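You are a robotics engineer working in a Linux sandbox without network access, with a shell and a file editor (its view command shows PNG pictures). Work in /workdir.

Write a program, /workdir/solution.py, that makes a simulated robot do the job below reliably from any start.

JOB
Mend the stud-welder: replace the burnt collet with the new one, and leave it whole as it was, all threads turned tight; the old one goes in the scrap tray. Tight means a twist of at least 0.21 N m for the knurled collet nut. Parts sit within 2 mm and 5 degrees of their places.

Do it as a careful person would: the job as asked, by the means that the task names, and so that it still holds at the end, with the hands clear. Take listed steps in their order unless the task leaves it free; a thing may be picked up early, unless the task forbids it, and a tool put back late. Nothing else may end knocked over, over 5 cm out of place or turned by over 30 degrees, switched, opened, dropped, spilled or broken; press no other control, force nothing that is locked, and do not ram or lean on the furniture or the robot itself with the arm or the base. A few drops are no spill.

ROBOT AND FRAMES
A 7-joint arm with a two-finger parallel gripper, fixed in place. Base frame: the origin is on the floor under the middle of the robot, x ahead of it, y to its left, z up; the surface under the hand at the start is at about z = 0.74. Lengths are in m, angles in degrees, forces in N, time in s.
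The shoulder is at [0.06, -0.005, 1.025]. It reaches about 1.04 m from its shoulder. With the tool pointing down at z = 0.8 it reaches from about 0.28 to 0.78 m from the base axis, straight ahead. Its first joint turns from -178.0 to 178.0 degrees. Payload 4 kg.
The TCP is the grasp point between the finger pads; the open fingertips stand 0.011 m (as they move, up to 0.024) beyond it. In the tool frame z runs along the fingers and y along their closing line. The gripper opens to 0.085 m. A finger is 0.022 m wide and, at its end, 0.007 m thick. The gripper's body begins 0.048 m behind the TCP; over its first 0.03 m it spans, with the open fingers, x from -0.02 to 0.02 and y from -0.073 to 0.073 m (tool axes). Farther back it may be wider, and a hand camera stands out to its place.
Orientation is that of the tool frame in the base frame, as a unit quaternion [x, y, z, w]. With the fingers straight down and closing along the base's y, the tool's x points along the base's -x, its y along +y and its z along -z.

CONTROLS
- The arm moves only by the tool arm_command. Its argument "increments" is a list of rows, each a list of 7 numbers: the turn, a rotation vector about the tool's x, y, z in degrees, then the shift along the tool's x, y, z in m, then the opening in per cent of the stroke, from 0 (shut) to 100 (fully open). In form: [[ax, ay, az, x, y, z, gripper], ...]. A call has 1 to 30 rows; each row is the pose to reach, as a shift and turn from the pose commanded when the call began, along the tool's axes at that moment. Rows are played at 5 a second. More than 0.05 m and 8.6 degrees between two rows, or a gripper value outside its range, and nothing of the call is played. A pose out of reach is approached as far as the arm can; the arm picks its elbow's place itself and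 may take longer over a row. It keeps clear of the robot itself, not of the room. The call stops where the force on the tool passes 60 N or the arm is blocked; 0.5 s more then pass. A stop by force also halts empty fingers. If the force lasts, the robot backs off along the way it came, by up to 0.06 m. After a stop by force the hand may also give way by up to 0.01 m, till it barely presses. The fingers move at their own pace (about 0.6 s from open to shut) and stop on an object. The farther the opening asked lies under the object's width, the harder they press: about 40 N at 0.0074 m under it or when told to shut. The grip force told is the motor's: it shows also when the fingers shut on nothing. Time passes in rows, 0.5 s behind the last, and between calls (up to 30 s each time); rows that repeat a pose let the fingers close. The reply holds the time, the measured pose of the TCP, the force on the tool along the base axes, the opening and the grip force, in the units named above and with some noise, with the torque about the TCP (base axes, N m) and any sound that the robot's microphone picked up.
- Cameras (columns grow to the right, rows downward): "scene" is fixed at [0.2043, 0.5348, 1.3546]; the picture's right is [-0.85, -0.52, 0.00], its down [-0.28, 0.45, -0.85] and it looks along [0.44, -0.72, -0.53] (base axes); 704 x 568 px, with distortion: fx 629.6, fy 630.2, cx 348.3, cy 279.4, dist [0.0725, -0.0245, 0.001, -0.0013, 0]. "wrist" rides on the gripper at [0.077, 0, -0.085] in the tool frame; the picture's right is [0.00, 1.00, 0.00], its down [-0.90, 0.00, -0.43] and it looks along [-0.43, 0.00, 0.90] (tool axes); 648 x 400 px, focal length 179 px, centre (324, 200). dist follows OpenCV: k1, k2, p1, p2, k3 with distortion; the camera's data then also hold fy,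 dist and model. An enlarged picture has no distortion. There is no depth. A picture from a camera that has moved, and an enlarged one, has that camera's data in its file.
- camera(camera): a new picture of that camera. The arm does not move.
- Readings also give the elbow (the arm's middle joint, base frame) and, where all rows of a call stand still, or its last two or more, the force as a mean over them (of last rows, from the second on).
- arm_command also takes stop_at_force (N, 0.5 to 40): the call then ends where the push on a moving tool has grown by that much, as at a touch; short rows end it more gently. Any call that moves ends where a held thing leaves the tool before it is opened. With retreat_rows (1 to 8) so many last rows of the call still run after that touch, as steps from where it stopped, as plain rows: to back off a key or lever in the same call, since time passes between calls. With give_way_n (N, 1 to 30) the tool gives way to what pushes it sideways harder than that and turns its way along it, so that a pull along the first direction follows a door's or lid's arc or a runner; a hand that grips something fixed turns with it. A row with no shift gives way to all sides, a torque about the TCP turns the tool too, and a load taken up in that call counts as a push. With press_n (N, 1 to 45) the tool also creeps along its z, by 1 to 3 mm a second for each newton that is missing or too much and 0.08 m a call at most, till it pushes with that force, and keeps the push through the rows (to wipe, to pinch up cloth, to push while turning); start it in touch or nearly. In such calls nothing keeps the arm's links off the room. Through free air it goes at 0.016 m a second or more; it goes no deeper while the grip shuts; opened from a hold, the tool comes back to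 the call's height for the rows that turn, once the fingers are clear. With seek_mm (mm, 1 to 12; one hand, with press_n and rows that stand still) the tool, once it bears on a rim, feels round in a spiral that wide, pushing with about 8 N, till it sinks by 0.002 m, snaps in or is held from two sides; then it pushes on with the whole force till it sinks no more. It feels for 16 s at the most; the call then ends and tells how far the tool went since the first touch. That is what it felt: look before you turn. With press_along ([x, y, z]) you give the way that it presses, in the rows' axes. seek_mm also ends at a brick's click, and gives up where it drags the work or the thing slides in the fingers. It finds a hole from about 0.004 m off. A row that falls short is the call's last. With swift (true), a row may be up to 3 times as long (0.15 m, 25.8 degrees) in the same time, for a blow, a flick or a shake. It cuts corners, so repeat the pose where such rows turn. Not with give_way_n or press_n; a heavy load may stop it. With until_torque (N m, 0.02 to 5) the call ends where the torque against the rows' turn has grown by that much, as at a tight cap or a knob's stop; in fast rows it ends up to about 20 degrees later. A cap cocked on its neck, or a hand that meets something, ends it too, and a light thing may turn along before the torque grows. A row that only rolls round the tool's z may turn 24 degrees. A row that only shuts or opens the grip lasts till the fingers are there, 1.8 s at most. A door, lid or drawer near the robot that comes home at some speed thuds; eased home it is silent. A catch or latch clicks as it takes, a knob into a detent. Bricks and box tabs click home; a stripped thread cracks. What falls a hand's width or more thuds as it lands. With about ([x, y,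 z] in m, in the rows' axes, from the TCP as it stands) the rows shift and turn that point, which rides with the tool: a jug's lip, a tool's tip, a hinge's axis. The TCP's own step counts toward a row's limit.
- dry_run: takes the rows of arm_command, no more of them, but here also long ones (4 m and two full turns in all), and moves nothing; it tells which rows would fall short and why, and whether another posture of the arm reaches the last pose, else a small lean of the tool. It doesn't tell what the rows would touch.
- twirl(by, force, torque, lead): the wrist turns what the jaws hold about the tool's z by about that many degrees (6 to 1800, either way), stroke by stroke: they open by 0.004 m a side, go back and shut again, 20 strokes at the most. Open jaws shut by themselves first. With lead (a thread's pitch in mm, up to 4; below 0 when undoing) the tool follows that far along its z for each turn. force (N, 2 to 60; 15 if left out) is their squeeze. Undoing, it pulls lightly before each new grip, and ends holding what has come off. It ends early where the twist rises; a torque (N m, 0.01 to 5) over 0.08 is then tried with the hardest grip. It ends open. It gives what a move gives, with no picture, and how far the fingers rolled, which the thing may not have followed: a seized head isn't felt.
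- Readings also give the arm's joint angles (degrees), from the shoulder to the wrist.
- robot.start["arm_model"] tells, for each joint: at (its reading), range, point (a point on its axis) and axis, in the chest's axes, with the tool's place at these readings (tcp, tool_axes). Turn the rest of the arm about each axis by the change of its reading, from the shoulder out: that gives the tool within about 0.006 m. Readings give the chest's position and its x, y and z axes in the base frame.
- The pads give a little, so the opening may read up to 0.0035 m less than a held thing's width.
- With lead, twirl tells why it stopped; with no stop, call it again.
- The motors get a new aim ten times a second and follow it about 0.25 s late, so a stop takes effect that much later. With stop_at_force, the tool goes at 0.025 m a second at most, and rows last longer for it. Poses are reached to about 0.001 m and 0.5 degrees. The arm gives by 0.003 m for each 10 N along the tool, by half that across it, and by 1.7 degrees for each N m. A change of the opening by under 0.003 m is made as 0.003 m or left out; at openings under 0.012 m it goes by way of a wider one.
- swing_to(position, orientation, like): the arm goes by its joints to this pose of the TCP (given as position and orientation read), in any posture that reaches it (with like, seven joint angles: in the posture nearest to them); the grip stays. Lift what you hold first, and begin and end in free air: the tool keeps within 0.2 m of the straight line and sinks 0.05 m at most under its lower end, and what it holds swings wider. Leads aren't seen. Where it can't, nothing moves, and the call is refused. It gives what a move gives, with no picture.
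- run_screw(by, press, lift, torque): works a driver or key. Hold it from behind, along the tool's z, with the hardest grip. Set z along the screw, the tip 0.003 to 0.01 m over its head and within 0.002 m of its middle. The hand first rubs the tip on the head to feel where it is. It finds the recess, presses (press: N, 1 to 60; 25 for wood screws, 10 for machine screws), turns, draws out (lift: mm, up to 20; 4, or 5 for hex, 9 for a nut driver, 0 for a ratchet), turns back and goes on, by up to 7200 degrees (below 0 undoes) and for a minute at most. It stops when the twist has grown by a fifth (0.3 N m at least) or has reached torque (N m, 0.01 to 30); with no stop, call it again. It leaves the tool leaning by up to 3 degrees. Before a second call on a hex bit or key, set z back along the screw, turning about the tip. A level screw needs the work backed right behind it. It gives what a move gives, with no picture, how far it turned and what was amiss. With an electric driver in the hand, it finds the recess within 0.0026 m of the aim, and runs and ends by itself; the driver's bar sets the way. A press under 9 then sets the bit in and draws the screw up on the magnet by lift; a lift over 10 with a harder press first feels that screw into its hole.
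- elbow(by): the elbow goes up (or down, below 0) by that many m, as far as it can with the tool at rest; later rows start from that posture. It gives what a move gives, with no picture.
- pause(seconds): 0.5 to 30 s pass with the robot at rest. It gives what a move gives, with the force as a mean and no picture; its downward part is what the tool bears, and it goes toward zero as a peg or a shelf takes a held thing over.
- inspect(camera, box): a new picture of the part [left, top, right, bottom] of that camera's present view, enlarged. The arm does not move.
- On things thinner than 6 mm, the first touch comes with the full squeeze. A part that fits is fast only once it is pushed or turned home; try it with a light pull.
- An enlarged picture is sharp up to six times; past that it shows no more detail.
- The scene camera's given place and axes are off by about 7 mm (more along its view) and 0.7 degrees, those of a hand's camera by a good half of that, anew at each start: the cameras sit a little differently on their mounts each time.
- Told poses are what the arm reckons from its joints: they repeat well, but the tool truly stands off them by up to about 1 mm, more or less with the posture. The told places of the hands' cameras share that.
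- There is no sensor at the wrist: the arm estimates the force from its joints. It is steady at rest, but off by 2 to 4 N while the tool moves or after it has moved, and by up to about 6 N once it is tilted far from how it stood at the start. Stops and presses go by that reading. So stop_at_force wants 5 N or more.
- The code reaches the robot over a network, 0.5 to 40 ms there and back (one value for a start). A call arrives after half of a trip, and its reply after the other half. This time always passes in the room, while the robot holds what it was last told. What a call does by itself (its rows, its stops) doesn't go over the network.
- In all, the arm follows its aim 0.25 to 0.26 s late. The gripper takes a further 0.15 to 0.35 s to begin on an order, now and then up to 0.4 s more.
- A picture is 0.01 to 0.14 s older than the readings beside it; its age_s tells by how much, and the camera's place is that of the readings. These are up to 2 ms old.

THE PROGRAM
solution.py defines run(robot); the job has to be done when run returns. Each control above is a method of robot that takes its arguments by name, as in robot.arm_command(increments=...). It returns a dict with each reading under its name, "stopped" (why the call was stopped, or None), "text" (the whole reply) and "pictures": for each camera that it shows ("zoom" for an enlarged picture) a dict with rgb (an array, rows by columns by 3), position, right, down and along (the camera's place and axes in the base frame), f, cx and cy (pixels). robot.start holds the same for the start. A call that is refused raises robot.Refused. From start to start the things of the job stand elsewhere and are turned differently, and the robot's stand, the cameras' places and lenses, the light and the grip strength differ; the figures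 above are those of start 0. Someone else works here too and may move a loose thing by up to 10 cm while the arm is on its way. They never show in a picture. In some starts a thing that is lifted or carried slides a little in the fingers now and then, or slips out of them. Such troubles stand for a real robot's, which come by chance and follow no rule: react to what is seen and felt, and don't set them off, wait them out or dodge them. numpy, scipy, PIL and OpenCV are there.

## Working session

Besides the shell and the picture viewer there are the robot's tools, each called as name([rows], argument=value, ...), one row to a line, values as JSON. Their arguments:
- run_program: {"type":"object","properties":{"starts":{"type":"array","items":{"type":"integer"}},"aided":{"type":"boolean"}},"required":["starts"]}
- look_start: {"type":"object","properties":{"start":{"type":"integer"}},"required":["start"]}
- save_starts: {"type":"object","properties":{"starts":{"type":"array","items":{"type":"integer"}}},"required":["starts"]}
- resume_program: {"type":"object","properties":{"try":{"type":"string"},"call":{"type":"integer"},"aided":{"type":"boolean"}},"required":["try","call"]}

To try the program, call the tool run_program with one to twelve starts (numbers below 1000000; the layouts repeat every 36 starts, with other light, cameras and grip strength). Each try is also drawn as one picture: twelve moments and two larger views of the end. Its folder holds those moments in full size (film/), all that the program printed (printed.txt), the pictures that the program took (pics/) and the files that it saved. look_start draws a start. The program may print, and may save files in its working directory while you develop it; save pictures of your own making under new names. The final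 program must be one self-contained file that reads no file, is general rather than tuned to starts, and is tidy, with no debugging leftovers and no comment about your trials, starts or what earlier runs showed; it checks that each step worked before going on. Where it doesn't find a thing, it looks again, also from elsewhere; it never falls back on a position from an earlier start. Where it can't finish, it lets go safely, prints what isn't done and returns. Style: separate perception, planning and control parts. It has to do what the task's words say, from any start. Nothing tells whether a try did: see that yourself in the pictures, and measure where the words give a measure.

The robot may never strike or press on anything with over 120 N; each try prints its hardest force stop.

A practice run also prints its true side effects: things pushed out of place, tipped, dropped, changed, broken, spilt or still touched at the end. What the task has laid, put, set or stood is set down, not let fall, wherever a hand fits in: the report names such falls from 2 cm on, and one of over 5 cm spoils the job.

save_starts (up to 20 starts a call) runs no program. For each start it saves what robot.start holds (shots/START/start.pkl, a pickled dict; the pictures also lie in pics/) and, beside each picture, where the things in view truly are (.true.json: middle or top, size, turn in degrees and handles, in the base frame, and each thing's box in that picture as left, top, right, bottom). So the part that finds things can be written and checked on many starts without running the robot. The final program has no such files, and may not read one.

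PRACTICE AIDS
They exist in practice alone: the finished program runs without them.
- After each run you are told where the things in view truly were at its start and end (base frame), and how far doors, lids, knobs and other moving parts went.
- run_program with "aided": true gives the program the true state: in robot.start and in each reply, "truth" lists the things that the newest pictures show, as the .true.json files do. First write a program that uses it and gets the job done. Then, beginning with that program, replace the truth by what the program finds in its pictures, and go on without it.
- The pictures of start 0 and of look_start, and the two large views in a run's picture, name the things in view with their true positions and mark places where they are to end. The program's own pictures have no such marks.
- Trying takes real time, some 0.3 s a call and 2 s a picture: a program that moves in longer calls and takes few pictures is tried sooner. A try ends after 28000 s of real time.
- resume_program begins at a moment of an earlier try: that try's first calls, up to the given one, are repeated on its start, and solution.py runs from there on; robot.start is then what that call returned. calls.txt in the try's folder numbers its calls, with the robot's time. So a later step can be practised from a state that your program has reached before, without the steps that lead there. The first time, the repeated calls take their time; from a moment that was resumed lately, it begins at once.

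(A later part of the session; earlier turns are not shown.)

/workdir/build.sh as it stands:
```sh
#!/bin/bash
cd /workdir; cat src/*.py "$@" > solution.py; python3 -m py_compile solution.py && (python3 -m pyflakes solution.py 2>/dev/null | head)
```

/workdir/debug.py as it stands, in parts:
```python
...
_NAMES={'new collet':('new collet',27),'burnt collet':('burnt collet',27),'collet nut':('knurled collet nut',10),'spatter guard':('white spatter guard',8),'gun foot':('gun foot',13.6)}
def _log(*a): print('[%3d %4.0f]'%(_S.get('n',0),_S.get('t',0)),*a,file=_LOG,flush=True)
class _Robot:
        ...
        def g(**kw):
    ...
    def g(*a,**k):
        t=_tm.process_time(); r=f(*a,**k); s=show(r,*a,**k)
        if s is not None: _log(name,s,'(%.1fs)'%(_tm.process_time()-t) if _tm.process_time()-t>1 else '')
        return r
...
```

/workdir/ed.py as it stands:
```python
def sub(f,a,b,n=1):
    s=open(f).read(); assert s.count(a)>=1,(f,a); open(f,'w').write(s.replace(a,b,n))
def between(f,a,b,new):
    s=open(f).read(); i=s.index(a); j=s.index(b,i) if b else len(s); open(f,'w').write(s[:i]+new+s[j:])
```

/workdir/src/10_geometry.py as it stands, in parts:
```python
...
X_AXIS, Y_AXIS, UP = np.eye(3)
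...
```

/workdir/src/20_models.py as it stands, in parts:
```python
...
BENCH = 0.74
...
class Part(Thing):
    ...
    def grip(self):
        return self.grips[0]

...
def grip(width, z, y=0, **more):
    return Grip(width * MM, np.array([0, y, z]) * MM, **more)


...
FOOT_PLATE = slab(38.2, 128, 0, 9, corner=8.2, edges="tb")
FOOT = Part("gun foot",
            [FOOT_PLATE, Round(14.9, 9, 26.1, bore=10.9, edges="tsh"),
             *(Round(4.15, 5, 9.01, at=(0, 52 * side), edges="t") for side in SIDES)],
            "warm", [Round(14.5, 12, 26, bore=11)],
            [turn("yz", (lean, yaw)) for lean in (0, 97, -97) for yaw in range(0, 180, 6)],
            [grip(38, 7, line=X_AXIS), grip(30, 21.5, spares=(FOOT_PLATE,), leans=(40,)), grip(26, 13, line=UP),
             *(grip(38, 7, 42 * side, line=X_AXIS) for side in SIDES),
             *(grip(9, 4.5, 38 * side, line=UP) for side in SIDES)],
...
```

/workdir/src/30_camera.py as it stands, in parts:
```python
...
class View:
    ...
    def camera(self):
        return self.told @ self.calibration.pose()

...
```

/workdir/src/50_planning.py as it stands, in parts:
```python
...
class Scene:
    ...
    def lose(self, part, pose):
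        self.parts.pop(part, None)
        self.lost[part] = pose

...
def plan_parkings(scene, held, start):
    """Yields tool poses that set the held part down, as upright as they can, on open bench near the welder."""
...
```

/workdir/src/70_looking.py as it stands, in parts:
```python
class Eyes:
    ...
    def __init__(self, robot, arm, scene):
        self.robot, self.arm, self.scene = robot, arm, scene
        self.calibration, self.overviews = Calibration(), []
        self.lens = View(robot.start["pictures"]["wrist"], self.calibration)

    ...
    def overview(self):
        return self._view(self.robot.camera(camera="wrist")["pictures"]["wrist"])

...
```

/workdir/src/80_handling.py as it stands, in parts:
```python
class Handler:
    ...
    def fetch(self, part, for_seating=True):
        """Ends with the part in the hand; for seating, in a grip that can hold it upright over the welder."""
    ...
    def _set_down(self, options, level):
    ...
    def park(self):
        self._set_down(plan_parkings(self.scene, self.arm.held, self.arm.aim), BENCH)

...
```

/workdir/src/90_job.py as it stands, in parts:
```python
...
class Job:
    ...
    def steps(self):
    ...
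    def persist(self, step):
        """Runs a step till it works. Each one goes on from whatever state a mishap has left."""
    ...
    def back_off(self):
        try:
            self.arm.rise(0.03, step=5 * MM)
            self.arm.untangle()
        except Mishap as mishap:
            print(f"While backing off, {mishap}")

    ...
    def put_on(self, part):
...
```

```bash
cd /workdir && for s in 74 76 85; do echo == $s; grep "@@\|##\|locate gun\|grasp\|dry" runs/029_start$s/log.txt | cut -c1-190; done
```

```text
== 74
[ 41   64] grasp gun foot grip 0 [ 690.5 -229.4  885.9] angles [-89.8   0.    0. ] posture [690.6   0.   81.  -70.2] open 58
[ 55   94] @@ DROP
[ 66  105] locate gun foot 2v near [492.4  43.  759. ] -> sup 0.90 [493.   40.6 740. ] lean 0.0 yaw 72.2 err [ 0.   0.6 -0.4] tilt 0 (1.9s)
[ 66  105] grasp gun foot grip 0 [493.   40.6 763.6] angles [-17.8   0.    0. ] posture [438.1   0.   30.6 -23.8] open 58
[ 73  122] @@ OK gun foot calls 18
[ 79  135] @@ DROP
[ 90  146] locate gun foot 2v near [506.2  80.8 759. ] -> sup 0.86 [506.9  80.4 739.9] lean 0.0 yaw 72.6 err [-0.1  1.4 -0.5] tilt 0 (1.9s)
[ 90  146] grasp gun foot grip 0 [506.9  80.4 763.5] angles [-17.4   0.    0. ] posture [457.5   0.   33.1 -28.2] open 58
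[ 96  162] @@ OK gun foot calls 17
[102  176] @@ DROP
[113  187] locate gun foot 2v near [ 528.5 -133.   759. ] -> sup 0.86 [ 528.  -132.9  740.7] lean 0.0 yaw 107.7 err [1.  1.1 0.3] tilt 0 (2.1s)
[113  187] grasp gun foot grip 0 [ 528.  -132.9  764.3] angles [17.7  0.   0. ] posture [487.6   0.   37.   32.9] open 58
[120  204] @@ OK gun foot calls 18
[139  232] locate gun foot 2v near [ 690.7 -229.4  882.8] -> sup 0.89 [ 690.5 -229.4  862.5] lean 0.0 yaw 0.2 err [0.5 0.6 0.1] tilt 0 
== 76
[ 42   64] grasp gun foot grip 0 [639.6 -80.2 885.9] angles [90.  0.  0.] posture [608.8   0.   66.1  97.4] open 58
[ 56   95] @@ DROP
[ 67  108] locate gun foot 2v near [ 451.9 -407.2  759. ] -> sup 0.84 [ 452.9 -407.8  740. ] lean 0.0 yaw 74.8 err [-0.1  0.2 -0.4] tilt 0 (2.0s)
[ 67  108] grasp gun foot grip 0 [ 452.9 -407.8  763.6] angles [-15.2   0.    0. ] posture [564.8   0.   47.5  30.6] open 58
[ 73  123] @@ OK gun foot calls 17
[ 79  142] @@ DROP
[ 90  154] locate gun foot 2v near [ 522.  -238.1  759. ] -> sup 0.82 [ 521.9 -237.7  739.7] lean 0.0 yaw 44.3 err [-0.1  0.3 -0.7] tilt 0 (2.0s)
[ 90  154] grasp gun foot grip 0 [ 521.9 -237.7  763.4] angles [-45.7   0.    0. ] posture [519.4   0.   41.2 -19. ] open 58
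[ 96  169] @@ OK gun foot calls 17
[103  183] @@ DROP
[114  196] locate gun foot 2v near [ 432.8 -305.2  759. ] -> sup 0.84 [ 434.5 -304.4  739.7] lean 0.0 yaw 64.9 err [-0.5 -0.4 -0.7] tilt 0 (1.9s)
[114  196] grasp gun foot grip 0 [ 434.5 -304.4  763.3] angles [-25.1   0.    0. ] posture [481.8   0.   36.2  13.5] open 58
[120  210] @@ OK gun foot calls 17
[140  241] locate gun foot 2v near [640.2 -80.5 882. ] -> sup 0.84 [639.7 -80.4 862.6] lean 0.0 yaw -0.1 err [-0.3 -0.4  0.2] tilt 0 
== 85
[ 40   63] grasp gun foot grip 0 [ 589.4 -180.6  885.9] angles [90.1  0.   0. ] posture [583.2   0.   62.6 108.4] open 58
[ 53   99] @@ DROP
[ 65  113] locate gun foot 2v near [ 369.8 -448.7  759. ] -> sup 0.88 [ 371.6 -449.2  740.3] lean 0.0 yaw 75.0 err [-0.4 -0.2 -0.1] tilt 0 (1.9s)
[ 65  113] grasp gun foot grip 0 [ 371.6 -449.2  764. ] angles [-15.   0.   0.] posture [544.8   0.   44.7  40. ] open 58
[ 72  129] @@ OK gun foot calls 19
[ 78  146] @@ DROP
[ 89  158] locate gun foot 2v near [ 370.6 -406.6  759. ] -> sup 0.90 [ 371.4 -406.8  740.3] lean 0.0 yaw 70.8 err [-0.6  0.2 -0.1] tilt 0 (2.0s)
[ 89  158] grasp gun foot grip 0 [ 371.4 -406.8  764. ] angles [-19.2   0.    0. ] posture [510.7   0.   40.1  33.1] open 58
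[ 95  174] @@ OK gun foot calls 17
[101  187] @@ DROP
[112  200] locate gun foot 2v near [ 350.6 -432.3  759. ] -> sup 0.88 [ 352.3 -433.   740.7] lean 0.0 yaw 25.7 err [-0.7 -0.   0.3] tilt 0 (1.9s)
[112  200] grasp gun foot grip 0 [ 352.3 -433.   764.3] angles [-64.3   0.    0. ] posture [520.6   0.   41.4  -8.6] open 58
[118  214] @@ OK gun foot calls 17
[138  245] locate gun foot 2v near [ 589.7 -180.2  883.4] -> sup 0.93 [ 589.4 -180.6  862.7] lean 0.0 yaw 0.1 err [-0.6 -0.6  0.3] tilt 0 
```

```bash
cd /workdir && cat > exp_edge.py <<'EOF'
def EXPERIMENT(job):
    global rough_grasps, can_stand_up
    arm,hands,scene=job.arm,job.hands,job.scene
    rng=np.random.default_rng(int(job.robot.start['pictures']['wrist']['rgb'].sum()))
    for name,step in job.steps()[:3]: job.persist(step)
    job.ATTEMPTS=3
    part=FOOT
    job.persist(lambda: hands.fetch(part))
    for i in range(3):
        job.persist(lambda: arm.held and hands.park())
        rg,cs,pp=rough_grasps,can_stand_up,plan_parkings
        FOOT.leans=(int(rng.choice([90,95])),); FOOT.grips[1].leans=()
        rough_grasps=lambda *a:[(c,g) for c,g in rg(*a) if g.grip is FOOT.grips[1]]
        can_stand_up=lambda *a:True
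        try:
            hands.fetch(part,False)
            opts=list(islice(plan_parkings(scene,arm.held,arm.aim),400)); rng.shuffle(opts)
            hands._set_down(iter(opts),BENCH)
        finally: rough_grasps,can_stand_up=rg,cs; FOOT.leans=(0,); FOOT.grips[1].leans=(40,)
        scene.lose(part,scene.parts[part])
        _log('@@ DROP')
        n=_S['n']
        try: job.persist(lambda: hands.fetch(part)); _log('@@ OK',part.name,'calls',_S['n']-n)
        except GiveUp as g:
            _log('@@ FAIL',part.name,g)
            job.eyes.overview(); job.robot.camera(camera='scene'); _log('@@',[t for t in _S['truth'] if t['name']==_NAMES[part.name][0]]); return
    job.persist(lambda: job.put_on(part))
EOF
./build.sh debug.py exp_edge.py
```

```text
(no output)
```

run_program(starts=[74,76,85], aided=true)

```text
start 74: the program ran to its end; ended at 365 s after 227 calls; force stops 0; side effects: none; picture: runs/030_start74/film.png
truly, at the start (base frame, m): new collet middle [0.59, -0.224, 0.767], turned 152.0 degrees; white spatter guard middle [0.69, -0.23, 0.841], turned -90.0 degrees; knurled collet nut middle [0.69, -0.23, 0.835], turned -90.0 degrees; gun foot middle [0.69, -0.23, 0.876], turned -90.0 degrees; scrap top [0.69, 0.16, 0.744], turned -90.0 degrees
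truly, at the end (base frame, m): new collet middle [0.59, -0.224, 0.767], turned 152.0 degrees; white spatter guard middle [0.69, -0.23, 0.841], turned -90.0 degrees; knurled collet nut middle [0.69, -0.23, 0.835], turned -90.0 degrees; gun foot middle [0.518, -0.193, 0.753], turned 89.0 degrees; burnt collet middle [0.69, -0.23, 0.845], turned -90.0 degrees; scrap top [0.69, 0.16, 0.744], turned -90.0 degrees; scrap tray middle [0.69, 0.16, 0.752], turned -90.0 degrees
Trying again, as the gun foot is nowhere to be seen
Trying again, as the gun foot is nowhere to be seen
Trying again, as the gun foot is nowhere to be seen

start 76: the program crashed; ended at 271 s after 152 calls; force stops 0; side effects: none; picture: runs/030_start76/film.png
truly, at the start (base frame, m): new collet middle [0.572, 0.003, 0.767], turned -33.0 degrees; white spatter guard middle [0.64, -0.08, 0.841], turned -90.0 degrees; knurled collet nut middle [0.64, -0.08, 0.835], turned -90.0 degrees; gun foot middle [0.64, -0.08, 0.876], turned -90.0 degrees; scrap top [0.64, 0.31, 0.744], turned -90.0 degrees
truly, at the end (base frame, m): new collet middle [0.572, 0.003, 0.767], turned -33.0 degrees; white spatter guard middle [0.64, -0.08, 0.841], turned -90.0 degrees; knurled collet nut middle [0.64, -0.08, 0.835], turned -90.0 degrees; gun foot middle [0.579, -0.301, 0.754], turned -75.0 degrees; burnt collet middle [0.64, -0.08, 0.845], turned -90.0 degrees; scrap top [0.64, 0.31, 0.744], turned -90.0 degrees
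Traceback (most recent call last):
  File "solution.py", line 1949, in run
    try: _S['job']=Job(_Robot(robot)); EXPERIMENT(_S['job'])
                                       ~~~~~~~~~~^^^^^^^^^^^
  File "solution.py", line 1971, in EXPERIMENT
    hands._set_down(iter(opts),BENCH)
    ~~~~~~~~~~~~~~~^^^^^^^^^^^^^^^^^^
  File "solution.py", line 1669, in _set_down
    if not any(arm.travel(tool.shifted(0.03 * UP), onward=[tool]) for tool in islice(options, 30)):
           ~~~^^^^^^^^^^^^^^^^^^^^^^^^^^^^^^^^^^^^^^^^^^^^^^^^^^^^^^^^^^^^^^^^^^^^^^^^^^^^^^^^^^^^
  File "solution.py", line 1669, in <genexpr>
    if not any(arm.travel(tool.shifted(0.03 * UP), onward=[tool]) for tool in islice(options, 30)):
               ~~~~~~~~~~^^^^^^^^^^^^^^^^^^^^^^^^^^^^^^^^^^^^^^^^
  File "solution.py", line 1369, in travel
    self.move(*route)
    ~~~~~~~~~^^^^^^^^
  File "solution.py", line 1353, in move
    self._play(path_through(self.aim, goals, step) + [goals[-1]])
    ~~~~~~~~~~^^^^^^^^^^^^^^^^^^^^^^^^^^^^^^^^^^^^^^^^^^^^^^^^^^^
  File "solution.py", line 1340, in _play
    self._command(chunk, **options)
    ~~~~~~~~~~~~~^^^^^^^^^^^^^^^^^^
  File "solution.py", line 1329, in _command
    self._read(self.robot.arm_command(increments=self._rows(poses), **options))
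    ~~~~~~~~~~^^^^^^^^^^^^^^^^^^^^^^^^^^^^^^^^^^^^^^^^^^^^^^^^^^^^^^^^^^^^^^^^^
  File "solution.py", line 1309, in _read
    self._lose_part()
    ~~~~~~~~~~~~~~~^^
  File "solution.py", line 1316, in _lose_part
    raise Mishap(f"the {held.part.name} slipped out of the fingers")
<run_path>.Mishap: the gun foot slipped out of the fingers

start 85: the program ran to its end; ended at 474 s after 273 calls; force stops 0; side effects: none; picture: runs/030_start85/film.png
truly, at the start (base frame, m): new collet middle [0.651, 0.036, 0.767], turned -92.0 degrees; white spatter guard middle [0.59, -0.18, 0.841], turned -90.0 degrees; gun foot middle [0.59, -0.18, 0.876], turned -90.0 degrees; scrap top [0.59, 0.21, 0.744], turned -90.0 degrees; scrap tray middle [0.59, 0.21, 0.752], turned -90.0 degrees
truly, at the end (base frame, m): new collet middle [0.651, 0.036, 0.767], turned -92.0 degrees; white spatter guard middle [0.59, -0.18, 0.841], turned -90.0 degrees; gun foot middle [0.556, -0.369, 0.753], turned 15.0 degrees; burnt collet middle [0.59, -0.18, 0.845], turned -90.0 degrees; scrap top [0.59, 0.21, 0.744], turned -90.0 degrees; scrap tray middle [0.59, 0.21, 0.752], turned -90.0 degrees
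Trying again, as the gun foot is nowhere to be seen
Trying again, as the gun foot is nowhere to be seen
Trying again, as the gun foot is nowhere to be seen
```

```bash
cd /workdir && for s in 74 76 85; do echo == $s; grep "@@\|##\|locate.* gun\|grasp\|dry\|_release\|_lower" runs/030_start$s/log.txt | cut -c1-190 | head -24; done
```

```text
== 74
[ 41   63] grasp gun foot grip 0 [ 690.6 -229.4  885.9] angles [-90.   0.   0.] posture [690.7   0.   81.  -70.4] open 58
[ 46   71] locate_again gun foot moved [0.1 0.2 0. ] err [ 0.7  0.8 -0.1] tilt 0 [0.84] 
[ 51   80] locate_in_hand gun foot slid [-0.3 -0.2 -0.1] turned [-0. -0. -0.] err [1.6 0.4 0. ] tilt 0 max 0.82 of 36 
[ 52   85] _lower_onto gap 0.3 F [0.8, 0.5, -1.1] off [ 0.7 -0.   0. ] 
[ 53   86] _release [ 500.5 -359.9  763.7] angles [-89.8   0.1   0.2] posture [567.    0.3  47.7 -50.7] 
[ 62   97] locate gun foot 2v near [ 500.7 -359.7  759.5] -> sup 0.81 [ 500.3 -360.4  739.4] lean 0.0 yaw -0.1 err [ 1.3  0.6 -1. ] tilt 0 
[ 62   97] grasp gun foot grip 1 [ 500.3 -354.2  774.9] angles [89.9 24.   0. ] posture [494.8  42.9  32.2  80.8] open 50
[ 66  106] locate_again gun foot moved [ 0.6 -0.4  0. ] err [ 1.9  0.2 -1. ] tilt 0 [0.71] 
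[ 72  117] locate_in_hand gun foot slid [-0.2 -0.1 -1.3] turned [ 0.1 -0.   0. ] err [-0.2  0.2 -1.2] tilt 90 max 0.68 of 34 
[ 73  122] _lower_onto gap -1.1 F [0.6, -0.2, -0.9] off [ 0.4 -0.2  0. ] 
[ 74  123] _release [ 520.3 -123.1  809.2] angles [ 90.  -66.3   0. ] posture [617.7  44.   96.6 149. ] 
[ 75  124] @@ DROP
[ 96  154] locate gun foot 2v near [ 690.6 -229.4  810. ] -> sup 0.17 [ 686.8 -230.2  850. ] lean 0.0 yaw 0.1 err [168.8 -37.2 110.6] tilt 180 
[123  199] ## Trying again, as the gun foot is nowhere to be seen
[142  227] locate gun foot 2v near [ 690.6 -229.4  810. ] -> sup 0.32 [ 757.6 -292.4  804.8] lean 90.9 yaw -51.9 err [ 229.1 -108.1   51.6] tilt 180 (2.7s)
[171  278] ## Trying again, as the gun foot is nowhere to be seen
[192  308] locate gun foot 2v near [ 515.8 -196.8  759. ] -> sup 0.34 [ 518.9 -191.7  758.3] lean 0.0 yaw -1.0 err [ 0.9  1.3 18.9] tilt 180 (2.9s)
[198  320] locate gun foot 2v near [ 690.6 -229.4  810. ] -> sup 0.14 [ 699.  -231.6  852.7] lean 0.0 yaw 0.1 err [181.  -38.6 113.3] tilt 180 
[224  363] ## Trying again, as the gun foot is nowhere to be seen
[225  365] @@ FAIL gun foot one step failed again and again
[227  365] @@ [{'name': 'gun foot', 'centre': [0.518, -0.193, 0.753], 'size': [0.128, 0.038, 0.027], 'yaw': 89.0, 'tilt': 180, 'foot_top_z': [0.74, 0.767]}]
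== 76
[ 42   64] grasp gun foot grip 0 [639.5 -80.3 885.9] angles [90.  0.  0.] posture [608.7   0.   66.   97.5] open 58
[ 47   72] locate_again gun foot moved [0.4 0.2 0. ] err [-0.1 -0.1 -0.1] tilt 0 [0.83] 
[ 52   81] locate_in_hand gun foot slid [-0.1 -0.3  0.2] turned [-0.1 -0.   0. ] err [-0.  -0.6 -0.1] tilt 0 max 0.78 of 36 
[ 53   86] _lower_onto gap 0.0 F [1.1, 0.6, -0.4] off [ 0.9 -0.3  0. ] 
[ 54   87] _release [ 581.  -300.6  764. ] angles [90.1 -0.1  0.1] posture [601.6   0.   53.3 119.7] 
[ 63   96] locate gun foot 2v near [ 580.7 -300.5  759.1] -> sup 0.88 [ 580.7 -300.1  740.7] lean 0.0 yaw 0.0 err [-0.3 -0.1  0.3] tilt 0 
[ 63   96] grasp gun foot grip 1 [ 580.7 -306.4  776.1] angles [-90.  24.   0.] posture [674.4  18.5  81.7 -45.3] open 50
[ 67  105] locate_again gun foot moved [0.4 0.1 0. ] err [ 0.1 -0.   0.3] tilt 0 [0.62] 
[ 74  121] locate_in_hand gun foot slid None turned None  max 0.39 of 34 
[ 75  126] _lower_onto gap 1.7 F [-1.2, -1.6, -3.1] off [0.6 0.2 0. ] 
[ 76  128] _release [432.9 262.  811.2] angles [-74.9 -66.   -0.3] posture [ 624.7   40.    99.9 -150.3] 
[ 77  129] @@ DROP
[ 92  148] locate gun foot 2v near [433.9 234.9 759. ] -> sup 0.29 [461.6 246.8 813.3] lean 90.0 yaw 97.5 err [6.1 4.  9.3] tilt 90 (8.4s)
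[106  178] locate gun foot 2v near [427.6 255.6 759. ] -> sup 0.21 [443.9 230.  802.7] lean 85.6 yaw 22.4 err [-1.2  2.2 -0.3] tilt 90 (8.5s)
[113  198] locate gun foot 2v near [639.5 -80.3 810. ] -> sup 0.07 [635.4 -89.6 850.9] lean 0.0 yaw -1.2 err [ 168.4 -252.6  110.5] tilt 0 
[123  214] locate gun foot 2v near [466.5 161.2 759. ] -> sup 0.85 [467.  162.9 740.1] lean 0.0 yaw 18.2 err [-0.  -0.1 -0.3] tilt 0 (2.1s)
[123  214] grasp gun foot grip 0 [467.  162.9 763.8] angles [108.2   0.    0. ] posture [442.9   0.   31.2  85.8] open 58
[128  226] locate_again gun foot moved [0.  0.1 0. ] err [-0.  -0.  -0.3] tilt 0 [0.81] 
[130  230] @@ OK gun foot calls 53
[133  236] locate_in_hand gun foot slid [-0.3 -0.1  0.1] turned [ 0.1 -0.   0. ] err [-0.6  0.1  0. ] tilt 0 max 0.72 of 36 
[134  240] _lower_onto gap 0.1 F [-1.9, -1.3, -0.7] off [ 0.8 -0.   0. ] 
[135  242] _release [ 581.1 -300.4  763.8] angles [108.2   0.1  -0.3] posture [599.6   0.3  52.6 138. ] 
[143  250] locate gun foot 2v near [ 580.9 -300.2  759.3] -> sup 0.88 [ 580.7 -300.3  740. ] lean 0.0 yaw 18.2 err [-0.3 -0.3 -0.4] tilt 0 
[143  250] grasp gun foot grip 1 [ 583.1 -307.6  774.7] angles [-71.8  30.    0. ] posture [727.3  16.8 106.8 -34.9] open 50
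== 85
[ 40   62] grasp gun foot grip 0 [ 589.5 -180.6  885.9] angles [89.9  0.   0. ] posture [583.3   0.   62.6 108.3] open 58
[ 45   73] locate_again gun foot moved [-0.2  0.   0. ] err [-0.6 -0.5 -0.1] tilt 0 [0.83] 
[ 51   83] locate_in_hand gun foot slid [-0.1 -0.2  0.1] turned [ 0.1  0.  -0. ] err [-0.2 -0.3 -0.3] tilt 0 max 0.83 of 36 
[ 52   88] _lower_onto gap -0.2 F [2.9, 1.2, -0.7] off [ 0.1 -0.2  0. ] 
[ 53   89] _release [ 400.2 -320.4  763.6] angles [90.2 -0.1  0.1] posture [467.    0.   34.4 133. ] 
[ 62   99] locate gun foot 2v near [ 399.9 -320.4  758.9] -> sup 0.93 [ 399.9 -320.   740.6] lean 0.0 yaw -0.1 err [-1.1 -0.   0.2] tilt 0 
[ 62   99] grasp gun foot grip 1 [ 399.9 -327.6  775.3] angles [-90.1  30.    0. ] posture [586.1  17.6  73.7 -26.7] open 50
[ 66  107] locate_again gun foot moved [ 0.3 -0.5  0. ] err [-0.8 -0.5  0.2] tilt 0 [0.68] 
[ 72  119] locate_in_hand gun foot slid [-0.3  0.4  0.9] turned [ 0.1 -0.  -0. ] err [ 0.1  0.2 -0.5] tilt 95 max 0.70 of 38 
[ 73  124] _lower_onto gap 0.1 F [-5.8, -0.1, -2.7] off [-0.3 -0.2  0. ] 
[ 74  125] _release [ 519.3 -421.   809.4] angles [-135.8  -65.4    0.6] posture [ 699.4   55.3   99.7 -127.2] 
[ 75  126] @@ DROP
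[ 86  139] locate gun foot 2v near [ 557.8 -366.5  759. ] -> sup 0.37 [ 555.3 -369.4  758. ] lean 0.0 yaw 104.6 err [-0.7 -0.4 18.6] tilt 180 (5.0s)
[102  168] locate gun foot 2v near [ 589.5 -180.6  810. ] -> sup 0.12 [ 585.8 -182.8  848.9] lean 0.0 yaw 0.0 err [ 29.8 186.2 109.5] tilt 180 
[130  215] locate gun foot 2v near [ 553.  -339.1  759. ] -> sup 0.00 None  
[138  234] ## Trying again, as the gun foot is nowhere to be seen
[160  269] locate gun foot 2v near [ 558.6 -366.8  759. ] -> sup 0.35 [ 555.2 -369.4  758.2] lean 0.0 yaw 104.6 err [-0.8 -0.4 18.8] tilt 180 (2.7s)
[167  284] locate gun foot 2v near [ 589.5 -180.6  810. ] -> sup 0.10 [ 585.3 -168.1  850.5] lean 0.0 yaw 0.3 err [ 29.3 200.9 111.1] tilt 180 
[196  334] locate gun foot 2v near [ 553.8 -339.4  759. ] -> sup 0.00 None  
[205  355] ## Trying again, as the gun foot is nowhere to be seen
[227  390] locate gun foot 2v near [ 558.5 -366.6  759. ] -> sup 0.34 [ 555.1 -369.7  758.2] lean 0.0 yaw 104.6 err [-0.9 -0.7 18.8] tilt 180 (2.6s)
[234  404] locate gun foot 2v near [ 589.5 -180.6  810. ] -> sup 0.13 [ 585.6 -192.7  850.4] lean 0.0 yaw 0.8 err [ 29.6 176.3 111. ] tilt 180 
[262  452] locate gun foot 2v near [ 553.3 -339.4  759. ] -> sup 0.00 None  
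[270  472] ## Trying again, as the gun foot is nowhere to be seen
```

```bash
cd /workdir && cat > /tmp/e3.py <<'EOF'
from ed import *
sub('src/20_models.py',"""grip(30, 21.5, spares=(FOOT_PLATE,), leans=(40,)), grip(26, 13, line=UP),
""","""grip(30, 21.5, line=Y_AXIS, spares=(FOOT_PLATE,), leans=(40,)),
             grip(30, 21.5, spares=(FOOT_PLATE,)), grip(26, 13, line=UP),
""")
sub('exp_edge.py',"""        finally:""","""        except Mishap as m: _log('@@ real',m); job.back_off(); continue
        finally:""")
EOF
python3 /tmp/e3.py; ./build.sh debug.py exp_edge.py
```

```text
(no output)
```

run_program(starts=[74,76,85], aided=true)

```text
start 74: the program ran to its end; ended at 435 s after 260 calls; force stops 0; side effects: none; picture: runs/031_start74/film.png
truly, at the start (base frame, m): new collet middle [0.59, -0.224, 0.767], turned 152.0 degrees; white spatter guard middle [0.69, -0.23, 0.841], turned -90.0 degrees; knurled collet nut middle [0.69, -0.23, 0.835], turned -90.0 degrees; gun foot middle [0.69, -0.23, 0.876], turned -90.0 degrees; scrap top [0.69, 0.16, 0.744], turned -90.0 degrees
truly, at the end (base frame, m): new collet middle [0.59, -0.224, 0.767], turned 152.0 degrees; white spatter guard middle [0.69, -0.23, 0.841], turned -90.0 degrees; knurled collet nut middle [0.69, -0.23, 0.835], turned -90.0 degrees; gun foot middle [0.69, -0.23, 0.876], turned -90.0 degrees; burnt collet middle [0.69, -0.23, 0.845], turned -90.0 degrees; scrap top [0.69, 0.16, 0.744], turned -90.0 degrees; leaflet middle [1.068, -0.133, 0.873], turned -77.0 degrees; scrap tray middle [0.69, 0.16, 0.752], turned -90.0 degrees

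start 76: the program ran to its end; ended at 180 s after 118 calls; force stops 0; side effects: none; picture: runs/031_start76/film.png
truly, at the start (base frame, m): new collet middle [0.572, 0.003, 0.767], turned -33.0 degrees; white spatter guard middle [0.64, -0.08, 0.841], turned -90.0 degrees; knurled collet nut middle [0.64, -0.08, 0.835], turned -90.0 degrees; gun foot middle [0.64, -0.08, 0.876], turned -90.0 degrees; scrap top [0.64, 0.31, 0.744], turned -90.0 degrees
truly, at the end (base frame, m): new collet middle [0.572, 0.003, 0.767], turned -33.0 degrees; white spatter guard middle [0.64, -0.08, 0.841], turned -90.0 degrees; knurled collet nut middle [0.64, -0.08, 0.835], turned -90.0 degrees; gun foot middle [0.64, -0.08, 0.876], turned -90.0 degrees; burnt collet middle [0.64, -0.08, 0.845], turned -90.0 degrees; scrap top [0.64, 0.31, 0.744], turned -90.0 degrees; leaflet middle [0.963, -0.005, 0.873], turned -93.0 degrees

start 85: the program ran to its end; ended at 447 s after 270 calls; force stops 0; side effects: none; picture: runs/031_start85/film.png
truly, at the start (base frame, m): new collet middle [0.651, 0.036, 0.767], turned -92.0 degrees; white spatter guard middle [0.59, -0.18, 0.841], turned -90.0 degrees; gun foot middle [0.59, -0.18, 0.876], turned -90.0 degrees; scrap top [0.59, 0.21, 0.744], turned -90.0 degrees; scrap tray middle [0.59, 0.21, 0.752], turned -90.0 degrees
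truly, at the end (base frame, m): new collet middle [0.651, 0.036, 0.767], turned -92.0 degrees; white spatter guard middle [0.59, -0.18, 0.841], turned -90.0 degrees; gun foot middle [0.59, -0.18, 0.876], turned -90.0 degrees; burnt collet middle [0.59, -0.18, 0.845], turned -90.0 degrees; scrap top [0.59, 0.21, 0.744], turned -90.0 degrees; scrap tray middle [0.59, 0.21, 0.752], turned -90.0 degrees; leaflet middle [1.011, -0.156, 0.873], turned -98.0 degrees
```

```bash
cd /workdir && for s in 74 76 85; do echo == $s; grep "@@\|##\|locate gun\|grasp\|dry\|_release\|_lower" runs/031_start$s/log.txt | cut -c1-170 | tail -n +4 | head -34; done
```

```text
== 74
[ 62   95] locate gun foot 2v near [ 500.7 -359.9  759.4] -> sup 0.90 [ 500.4 -360.2  740.4] lean 0.0 yaw 0.1 err [ 1.4  0.8 -0. ] tilt 0 
[ 62   95] grasp gun foot grip 1 [ 506.6 -360.2  775.8] angles [ 0.1 24.  -0. ] posture [674.5  12.4  86.3  28.8] open 50
[ 73  120] _lower_onto gap -0.3 F [2.4, -1.3, -0.2] off [-0.8 -0.   0. ] 
[ 74  122] _release [527.2  68.1 765.1] angles [-104.8  -66.4    0.1] posture [ 655.4   39.4  102.4 -149.9] 
[ 75  123] @@ DROP
[ 87  138] locate gun foot 2v near [523.6  55.7 759. ] -> sup 0.76 [518.2  33.1 759.3] lean 90.3 yaw -76.8 err [0.7 1.3 0.3] tilt 90 (6.5s)
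[ 87  138] grasp gun foot grip 1 [523.7  53.9 771.5] angles [75.2  0.  -0.1] posture [470.1   0.1  35.5  67.9] open 50
[ 98  170] _lower_onto gap -0.2 F [0.7, 0.7, -0.3] off [ 0.1 -0.6  0. ] 
[ 99  171] _release [ 500.4 -359.7  776.5] angles [ 75.4 -50.3  -0.2] posture [699.3  35.5 101.5 137. ] 
[107  180] locate gun foot 2v near [ 502.  -352.3  766.8] -> sup 0.90 [ 499.9 -362.9  739.8] lean 0.0 yaw 75.5 err [ 0.9  1.1 -0.6] tilt 0 (2.0s)
[107  180] grasp gun foot grip 0 [ 499.9 -362.9  763.5] angles [-14.5   0.    0. ] posture [569.1   0.   48.2  24.6] open 58
[113  193] @@ OK gun foot calls 38
[117  199] _lower_onto gap -0.2 F [0.8, 0.0, -1.4] off [ 0.6 -0.4  0. ] 
[118  200] _release [ 500.  -359.8  763.7] angles [-14.5  -0.1  -0.1] posture [566.4   0.1  47.6  24.3] 
[127  210] locate gun foot 2v near [ 500.5 -360.2  759. ] -> sup 0.87 [ 499.9 -359.6  739.9] lean 0.0 yaw -104.5 err [ 0.9  0.4 -0.5] tilt 0 
[127  210] grasp gun foot grip 1 [ 498.  -367.   774.6] angles [-104.5   30.     0. ] posture [649.4  23.8  79.2 -43.7] open 50
[138  234] _lower_onto gap -0.4 F [2.5, -3.0, 2.0] off [-0.1 -0.1  0. ] 
[139  236] _release [527.6   8.2 763.7] angles [-104.6  -65.     0. ] posture [ 622.6   42.1   94.1 -151.6] 
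[140  237] @@ DROP
[151  250] locate gun foot 2v near [523.8  -4.8 759. ] -> sup 0.76 [518.3 -27.6 759.1] lean 90.3 yaw -76.9 err [0.7 1.5 0.1] tilt 90 (2.2s)
[151  250] grasp gun foot grip 1 [523.7  -6.8 771.3] angles [75.5  0.  -0.1] posture [466.3   0.1  35.   75.6] open 50
[162  276] _lower_onto gap -0.3 F [0.8, 0.3, -0.1] off [-0.1  0.1  0. ] 
[163  277] _release [ 500.2 -358.6  776.2] angles [ 75.8 -50.4  -0.4] posture [698.6  35.6 101.3 137.3] 
[171  286] locate gun foot 2v near [ 501.7 -351.5  766.8] -> sup 0.91 [ 499.8 -362.2  740.2] lean 0.0 yaw 75.6 err [ 0.8  0.8 -0.2] tilt 0 (2.4s)
[171  286] grasp gun foot grip 0 [ 499.8 -362.2  763.9] angles [-14.4   0.    0. ] posture [568.6   0.   48.1  24.7] open 58
[177  300] @@ OK gun foot calls 37
[181  306] _lower_onto gap -0.5 F [0.0, -0.9, -0.4] off [ 0.6 -0.3  0. ] 
[182  307] _release [ 500.4 -360.2  763.1] angles [-14.1   0.1  -0.1] posture [568.    0.2  48.   24.5] 
[191  318] locate gun foot 2v near [ 500.2 -360.2  758.9] -> sup 0.85 [ 500.2 -360.4  740. ] lean 0.0 yaw -104.2 err [ 1.2  0.6 -0.4] tilt 0 
[191  318] grasp gun foot grip 1 [ 498.4 -367.8  774.7] angles [-104.2   30.     0. ] posture [650.8  23.7  79.5 -43.6] open 50
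[202  342] _lower_onto gap 0.1 F [2.8, -1.7, -0.7] off [0.7 0.  0. ] 
[203  343] _release [528.3   8.  763.6] angles [-104.6  -65.1    0.3] posture [ 622.1   42.4   93.9 -151.7] 
[204  344] @@ DROP
[215  358] locate gun foot 2v near [523.7  -5.4 759. ] -> sup 0.76 [518.7 -27.8 759.1] lean 90.2 yaw -85.3 err [0.  1.3 0. ] tilt 90 (2.1s)
== 76
[ 62   95] locate gun foot 2v near [ 580.5 -300.3  759.1] -> sup 0.87 [ 580.4 -299.9  740.8] lean 0.0 yaw -0.1 err [-0.6  0.1  0.4] tilt 0 
[ 62   95] grasp gun foot grip 1 [ 586.6 -300.   776.3] angles [-0.1 24.  -0. ] posture [717.    9.8  99.9  24.1] open 50
[ 62   95] @@ real the hand can't get at the gun foot
[ 73  110] locate gun foot 2v near [ 579.1 -299.7  759. ] -> sup 0.87 [ 580.3 -299.8  739.7] lean 0.0 yaw -0.1 err [-0.7  0.2 -0.7] tilt 0 (1.9s)
[ 73  110] @@ real the hand can't get at the gun foot
[ 83  124] locate gun foot 2v near [ 582.6 -299.5  759. ] -> sup 0.89 [ 580.4 -300.   740.7] lean 0.0 yaw 179.9 err [-0.6  0.   0.3] tilt 0 (1.9s)
[ 83  124] grasp gun foot grip 1 [ 586.6 -300.   776.1] angles [-0.1 24.   0. ] posture [716.9   9.8  99.9  24.1] open 50
[ 83  124] @@ real the hand can't get at the gun foot
[ 93  139] locate gun foot 2v near [ 578.5 -299.5  759. ] -> sup 0.89 [ 580.4 -300.1  740.2] lean 0.0 yaw 179.9 err [-0.6 -0.1 -0.2] tilt 0 (2.0s)
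[ 93  139] grasp gun foot grip 0 [ 580.4 -300.1  763.8] angles [-90.1   0.    0. ] posture [600.2   0.   53.  -60.5] open 58
[104  162] _lower_onto gap 0.6 F [-0.8, -0.3, 0.8] off [0.6 0.3 0. ] 
[105  163] _release [640.2 -81.  886.9] angles [-90.2   0.4   0.2] posture [608.8   0.5  66.  -82.3] 
[118  180] locate gun foot 2v near [640.1 -80.1 882.1] -> sup 0.85 [639.7 -80.1 862.5] lean 0.0 yaw -0.1 err [-0.3 -0.1  0.1] tilt 0 
== 85
[ 62   99] locate gun foot 2v near [ 399.9 -320.2  758.9] -> sup 0.91 [ 399.8 -320.1  741. ] lean 0.0 yaw -0.1 err [-0.2 -0.1  0.6] tilt 0 
[ 62   99] grasp gun foot grip 1 [ 407.4 -320.1  775.7] angles [-0.1 30.   0. ] posture [593.2  15.9  75.6  24.4] open 50
[ 73  125] _lower_onto gap -0.6 F [-2.5, -1.4, -2.7] off [-0.4 -0.5  0. ] 
[ 74  126] _release [ 441.2 -479.   764. ] angles [-136.   -65.2    0.6] posture [ 656.8   58.8   86.7 -136.5] 
[ 75  128] @@ DROP
[ 86  142] locate gun foot 2v near [ 429.8 -489.3  759. ] -> sup 0.74 [ 413.8 -505.6  759. ] lean 91.0 yaw -164.4 err [-0.5 -0.  -0.2] tilt 90 (6.8s)
[ 90  155] locate gun foot 3v near [ 427.3 -492.2  758.7] -> sup 0.81 [ 413.8 -505.4  759.4] lean 90.2 yaw -163.0 err [-0.5  0.1  0.4] tilt 90 
[ 90  155] grasp gun foot grip 1 [ 429.2 -490.3  771.6] angles [44.5  0.   0.1] posture [612.9   0.   55.8  97.2] open 50
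[100  174] _lower_onto gap -0.1 F [-0.1, 1.4, -2.1] off [-0.4  0.3  0. ] 
[101  176] _release [ 399.8 -318.6  776.2] angles [ 74.5 -50.3   0.3] posture [612.4  31.1  87.7 151.1] 
[110  186] locate gun foot 2v near [ 401.6 -311.2  766.9] -> sup 0.94 [ 398.4 -323.2  740.4] lean 0.0 yaw 74.7 err [-0.6 -0.2 -0. ] tilt 0 (2.1s)
[110  186] grasp gun foot grip 0 [ 398.4 -323.2  764. ] angles [-15.3   0.    0. ] posture [467.1   0.   34.4  27.9] open 58
[116  199] @@ OK gun foot calls 41
[120  205] _lower_onto gap 0.1 F [1.7, -0.4, -2.6] off [-0.1 -0.4  0. ] 
[121  206] _release [ 399.1 -320.1  763.8] angles [-15.2   0.1   0.1] posture [466.3   0.   34.4  27.8] 
[130  216] locate gun foot 2v near [ 399.4 -320.1  759.4] -> sup 0.90 [ 399.2 -320.2  740.3] lean 0.0 yaw -105.3 err [-0.8 -0.2 -0.1] tilt 0 
[130  216] grasp gun foot grip 1 [ 397.2 -327.5  775.1] angles [-105.3   30.     0. ] posture [557.4  23.7  66.6 -33.5] open 50
[141  239] _lower_onto gap 0.5 F [-3.0, 0.3, -1.2] off [0.6 0.  0. ] 
[142  240] _release [ 447.4 -424.7  764.4] angles [-150.3  -65.4    0.1] posture [ 703.3   49.2  104.7 -134.1] 
[143  241] @@ DROP
[154  255] locate gun foot 2v near [ 433.3 -432.1  759. ] -> sup 0.85 [ 414.1 -443.4  758.6] lean 90.1 yaw -139.6 err [-0.1 -0.7 -0.4] tilt 90 (2.2s)
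[154  255] grasp gun foot grip 1 [ 432.8 -432.8  770.8] angles [29.6  0.  -0. ] posture [570.    0.   49.   78.5] open 50
[166  280] _lower_onto gap -1.1 F [2.3, -0.9, -0.3] off [ 0.1 -0.1  0. ] 
[167  281] _release [ 400.5 -318.3  776.1] angles [ 74.7 -50.   -0. ] posture [610.8  31.2  87.2 151.2] 
[176  292] locate gun foot 2v near [ 402.4 -311.   765.8] -> sup 0.94 [ 398.6 -324.   739.9] lean 0.0 yaw 74.6 err [-0.4 -0.  -0.5] tilt 0 (2.4s)
[176  292] grasp gun foot grip 0 [ 398.6 -324.   763.5] angles [-15.4   0.    0. ] posture [467.7   0.   34.4  27.9] open 58
[183  306] @@ OK gun foot calls 40
[188  312] _lower_onto gap -0.1 F [-0.5, 0.9, 0.5] off [ 0.1 -0.4  0. ] 
[189  314] _release [ 400.8 -319.4  763.4] angles [-15.4   0.2  -0.1] posture [466.8   0.4  34.4  26.8] 
[199  325] locate gun foot 2v near [ 400.  -320.3  759.1] -> sup 0.91 [ 400.1 -319.8  740.1] lean 0.0 yaw -105.4 err [-0.9  0.2 -0.3] tilt 0 
[199  325] grasp gun foot grip 1 [ 398.5 -325.8  775.5] angles [-105.4   24.     0. ] posture [538.2  21.1  59.9 -36.5] open 50
[210  348] _lower_onto gap -0.2 F [-2.7, -0.8, -3.8] off [0.4 0.4 0. ] 
[211  350] _release [ 447.2 -424.4  765.2] angles [-150.2  -66.    -0.2] posture [ 704.9   49.6  105.5 -133.8] 
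[212  351] @@ DROP
```

```bash
cd /workdir && sed -i 's/^PICK=.*/PICK=[NUT,NEW_COLLET,NUT,NEW_COLLET,BURNT_COLLET]/; s/^NDROP=8/NDROP=6/' exp_drop.py && ./build.sh debug.py exp_drop.py
```

```text
(no output)
```

run_program(starts=[86,87,88,89,90,91], aided=true)

```text
start 86: the program ran to its end; ended at 1091 s after 621 calls; force stops 0; side effects: none; picture: runs/032_start86/film.png
truly, at the start (base frame, m): new collet middle [0.55, 0.128, 0.771], turned 130.0 degrees; white spatter guard middle [0.59, -0.13, 0.841], turned -90.0 degrees; knurled collet nut middle [0.59, -0.13, 0.835], turned -90.0 degrees; gun foot middle [0.59, -0.13, 0.876], turned -90.0 degrees; scrap top [0.59, 0.26, 0.744], turned -90.0 degrees; scrap tray middle [0.59, 0.26, 0.752], turned -90.0 degrees
truly, at the end (base frame, m): new collet middle [0.4, -0.339, 0.767], turned -13.0 degrees; white spatter guard middle [0.435, -0.236, 0.748], turned -98.0 degrees; knurled collet nut middle [0.679, 0.041, 0.75], turned -124.0 degrees; gun foot middle [0.54, -0.359, 0.754], turned -90.0 degrees
Trying again, as the gun foot slipped out of the fingers

start 87: the program ran to its end; ended at 779 s after 455 calls; force stops 0; side effects: none; picture: runs/032_start87/film.png
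truly, at the start (base frame, m): new collet middle [0.724, -0.269, 0.767], turned 132.0 degrees; white spatter guard middle [0.64, -0.28, 0.841], turned -90.0 degrees; gun foot middle [0.64, -0.28, 0.876], turned -90.0 degrees; scrap top [0.64, 0.11, 0.744], turned -90.0 degrees
truly, at the end (base frame, m): new collet middle [0.724, -0.269, 0.767], turned 132.0 degrees; white spatter guard middle [0.501, -0.12, 0.748], turned -90.0 degrees; knurled collet nut middle [0.46, -0.44, 0.75], turned -124.0 degrees; gun foot middle [0.441, -0.281, 0.754], turned -90.0 degrees; burnt collet middle [0.36, -0.4, 0.767], turned -49.0 degrees; scrap top [0.64, 0.11, 0.744], turned -90.0 degrees

start 88: the program ran to its end; ended at 981 s after 543 calls; force stops 0; side effects: none; picture: runs/032_start88/film.png
truly, at the start (base frame, m): new collet middle [0.577, -0.043, 0.767], turned -109.0 degrees; white spatter guard middle [0.64, -0.23, 0.841], turned -90.0 degrees; knurled collet nut middle [0.64, -0.23, 0.835], turned -90.0 degrees; gun foot middle [0.64, -0.23, 0.876], turned -90.0 degrees; burnt collet middle [0.64, -0.23, 0.845], turned -90.0 degrees; scrap top [0.64, 0.16, 0.744], turned -90.0 degrees; scrap tray middle [0.64, 0.16, 0.752], turned -90.0 degrees
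truly, at the end (base frame, m): new collet middle [0.46, -0.44, 0.767], turned 28.0 degrees; white spatter guard middle [0.5, -0.12, 0.748], turned -90.0 degrees; knurled collet nut middle [0.54, -0.381, 0.75], turned -123.0 degrees; gun foot middle [0.44, -0.281, 0.754], turned -90.0 degrees; burnt collet middle [0.641, 0.162, 0.771], turned -105.0 degrees; scrap top [0.64, 0.16, 0.744], turned -90.0 degrees
Trying again, as the new collet is no longer where it was

start 89: the program ran to its end; ended at 813 s after 472 calls; force stops 0; side effects: none; picture: runs/032_start89/film.png
truly, at the start (base frame, m): new collet middle [0.747, 0.019, 0.767], turned -77.0 degrees; white spatter guard middle [0.64, -0.08, 0.841], turned -90.0 degrees; knurled collet nut middle [0.64, -0.08, 0.835], turned -90.0 degrees; gun foot middle [0.64, -0.08, 0.876], turned -90.0 degrees; scrap top [0.64, 0.31, 0.744], turned -90.0 degrees
truly, at the end (base frame, m): new collet middle [0.5, -0.08, 0.767], turned 13.0 degrees; white spatter guard middle [0.48, -0.18, 0.748], turned -90.0 degrees; knurled collet nut middle [0.501, 0.04, 0.75], turned -124.0 degrees; gun foot middle [0.58, -0.301, 0.754], turned -90.0 degrees; scrap tray middle [0.64, 0.31, 0.752], turned -90.0 degrees
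While backing off, the arm fell short (out of reach)

start 90: the program ran to its end; ended at 1444 s after 862 calls; force stops 0; side effects: none; picture: runs/032_start90/film.png
truly, at the start (base frame, m): new collet middle [0.672, -0.032, 0.767], turned -2.0 degrees; white spatter guard middle [0.59, -0.18, 0.841], turned -90.0 degrees; gun foot middle [0.59, -0.18, 0.876], turned -90.0 degrees; scrap top [0.59, 0.21, 0.744], turned -90.0 degrees
truly, at the end (base frame, m): new collet middle [0.66, -0.019, 0.748], turned 135.0 degrees; white spatter guard middle [0.54, -0.36, 0.748], turned -90.0 degrees; knurled collet nut middle [0.42, -0.479, 0.75], turned -123.0 degrees; gun foot middle [0.4, -0.319, 0.754], turned -90.0 degrees; burnt collet middle [0.592, 0.21, 0.771], turned -99.0 degrees; scrap top [0.59, 0.21, 0.744], turned -90.0 degrees; scrap tray middle [0.59, 0.21, 0.752], turned -90.0 degrees; leaflet middle [0.955, -0.052, 0.873], turned -87.0 degrees
Trying again, as the new collet won't stand upright
Trying again, as the new collet won't stand upright
Trying again, as the new collet won't stand upright

start 91: the program ran to its end; ended at 1008 s after 584 calls; force stops 0; side effects: none; picture: runs/032_start91/film.png
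truly, at the start (base frame, m): new collet middle [0.607, -0.143, 0.767], turned 102.0 degrees; white spatter guard middle [0.59, -0.28, 0.841], turned -90.0 degrees; gun foot middle [0.59, -0.28, 0.876], turned -90.0 degrees; scrap top [0.59, 0.11, 0.744], turned -90.0 degrees
truly, at the end (base frame, m): new collet middle [0.461, -0.24, 0.767], turned -88.0 degrees; white spatter guard middle [0.481, -0.441, 0.748], turned -90.0 degrees; gun foot middle [0.38, -0.34, 0.754], turned -90.0 degrees; burnt collet middle [0.591, 0.112, 0.771], turned -108.0 degrees; scrap top [0.59, 0.11, 0.744], turned -90.0 degrees; scrap tray middle [0.59, 0.11, 0.752], turned -90.0 degrees
Trying again, as the fingers met something on their way to the new collet
```

```bash
cd /workdir; for s in 86 87 88 89 90 91; do echo == $s; grep "@@\|##" runs/032_start$s/log.txt | cut -c1-170 | head -34; done
```

```text
== 86
[ 51   92] ## Trying again, as the gun foot slipped out of the fingers
[211  374] @@ DROP new collet from [-126.9 -138.7   60.2]
[271  471] @@ OK new collet calls 59
[276  485] @@ DROP new collet from [-152.6 -166.7   59.7]
[344  604] @@ OK new collet calls 67
[346  610] @@ DROP new collet from [-50.4 -56.2 116.2]
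[417  750] @@ OK new collet calls 70
[421  760] @@ DROP new collet from [-75.8 -83.5  68.5]
[479  852] @@ OK new collet calls 57
[481  857] @@ DROP new collet from [-152.5 -169.1   60.2]
[542  952] @@ OK new collet calls 60
[544  957] @@ DROP new collet from [-126.  -140.    59.3]
[615 1083] @@ OK new collet calls 70
== 87
[162  297] @@ DROP burnt collet from [-244.5 -104.4   59.8]
[203  362] @@ OK burnt collet calls 40
[207  373] @@ DROP burnt collet from [-122.9  -52.5   59.5]
[247  436] @@ OK burnt collet calls 39
[252  448] @@ DROP burnt collet from [-105.3  -44.4   60. ]
[312  544] @@ OK burnt collet calls 59
[316  557] @@ DROP burnt collet from [-280.6 -119.4   45.1]
[373  645] @@ OK burnt collet calls 56
[375  653] @@ DROP burnt collet from [-15.4  -6.8 119.3]
[420  720] @@ OK burnt collet calls 44
[424  731] @@ DROP burnt collet from [-87.5 -37.2  60.6]
[449  770] @@ OK burnt collet calls 24
== 88
[185  336] @@ DROP new collet from [  0.9  -0.2 119.8]
[231  411] @@ OK new collet calls 45
[235  423] @@ DROP new collet from [-155.9 -182.3   59.9]
[253  449] @@ OK new collet calls 17
[257  458] @@ DROP new collet from [-24.5 -27.7 123.7]
[295  528] @@ OK new collet calls 37
[299  538] @@ DROP new collet from [-36.  -42.1 123.8]
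[370  654] @@ OK new collet calls 70
[372  661] @@ DROP new collet from [-12.2 -14.3 123.9]
[411  753] ## Trying again, as the new collet is no longer where it was
[466  855] @@ OK new collet calls 93
[470  864] @@ DROP new collet from [-48.2 -55.6 118.1]
[537  973] @@ OK new collet calls 66
== 89
[188  341] @@ DROP new collet from [-140.2   -0.2   45.7]
[206  366] @@ OK new collet calls 17
[210  375] @@ DROP new collet from [-31.7  -0.1 120.3]
[260  454] @@ OK new collet calls 49
[263  462] @@ real the new collet slipped out of the fingers
[316  546] @@ OK new collet calls 52
[320  556] @@ DROP new collet from [-61.7  -0.   85.5]
[392  671] @@ OK new collet calls 71
[395  677] @@ DROP new collet from [-90.9   0.6  59.7]
[396  679] ## While backing off, the arm fell short (out of reach)
[449  771] @@ OK new collet calls 53
[452  780] @@ DROP new collet from [-18.3   0.1 120. ]
[466  803] @@ OK new collet calls 13
== 90
[185  335] @@ DROP new collet from [ 21.2  47.6 152.3]
[257  452] @@ OK new collet calls 71
[259  458] @@ DROP new collet from [ 34.1  79.9 135.4]
[332  578] @@ OK new collet calls 72
[337  592] @@ DROP new collet from [ 34.7  80.  134.7]
[387  675] @@ OK new collet calls 49
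[389  681] @@ DROP new collet from [ 37.9 120.2  89. ]
[469  809] @@ OK new collet calls 79
[471  816] @@ DROP new collet from [ 30.9  83.5 123. ]
[549  950] @@ OK new collet calls 77
[553  959] @@ DROP new collet from [ 20.3  47.3 151.6]
[669 1141] ## Trying again, as the new collet won't stand upright
[764 1291] ## Trying again, as the new collet won't stand upright
[859 1441] ## Trying again, as the new collet won't stand upright
[860 1443] @@ FAIL new collet one step failed again and again
[862 1443] @@ [{'name': 'new collet', 'centre': [0.66, -0.019, 0.748], 'size': [0.018, 0.018, 0.054], 'yaw': 135.0, 'tilt': 96, 'foot_top_z': [0.733, 0.764]}]
== 91
[184  324] @@ DROP new collet from [ 12.9 106.7 119. ]
[224  390] @@ OK new collet calls 39
[226  398] @@ DROP new collet from [-30.3   9.4 113.3]
[279  486] @@ OK new collet calls 52
[281  493] @@ DROP new collet from [-30.9   9.4 112.1]
[363  642] @@ OK new collet calls 81
[368  655] @@ DROP new collet from [-72.3  22.2  77.1]
[396  702] ## Trying again, as the fingers met something on their way to the new collet
[458  814] @@ OK new collet calls 89
[460  818] @@ DROP new collet from [-122.5   39.    59.4]
[521  906] @@ OK new collet calls 60
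[523  914] @@ DROP new collet from [-43.9  13.3  93.7]
[578 1000] @@ OK new collet calls 54
```

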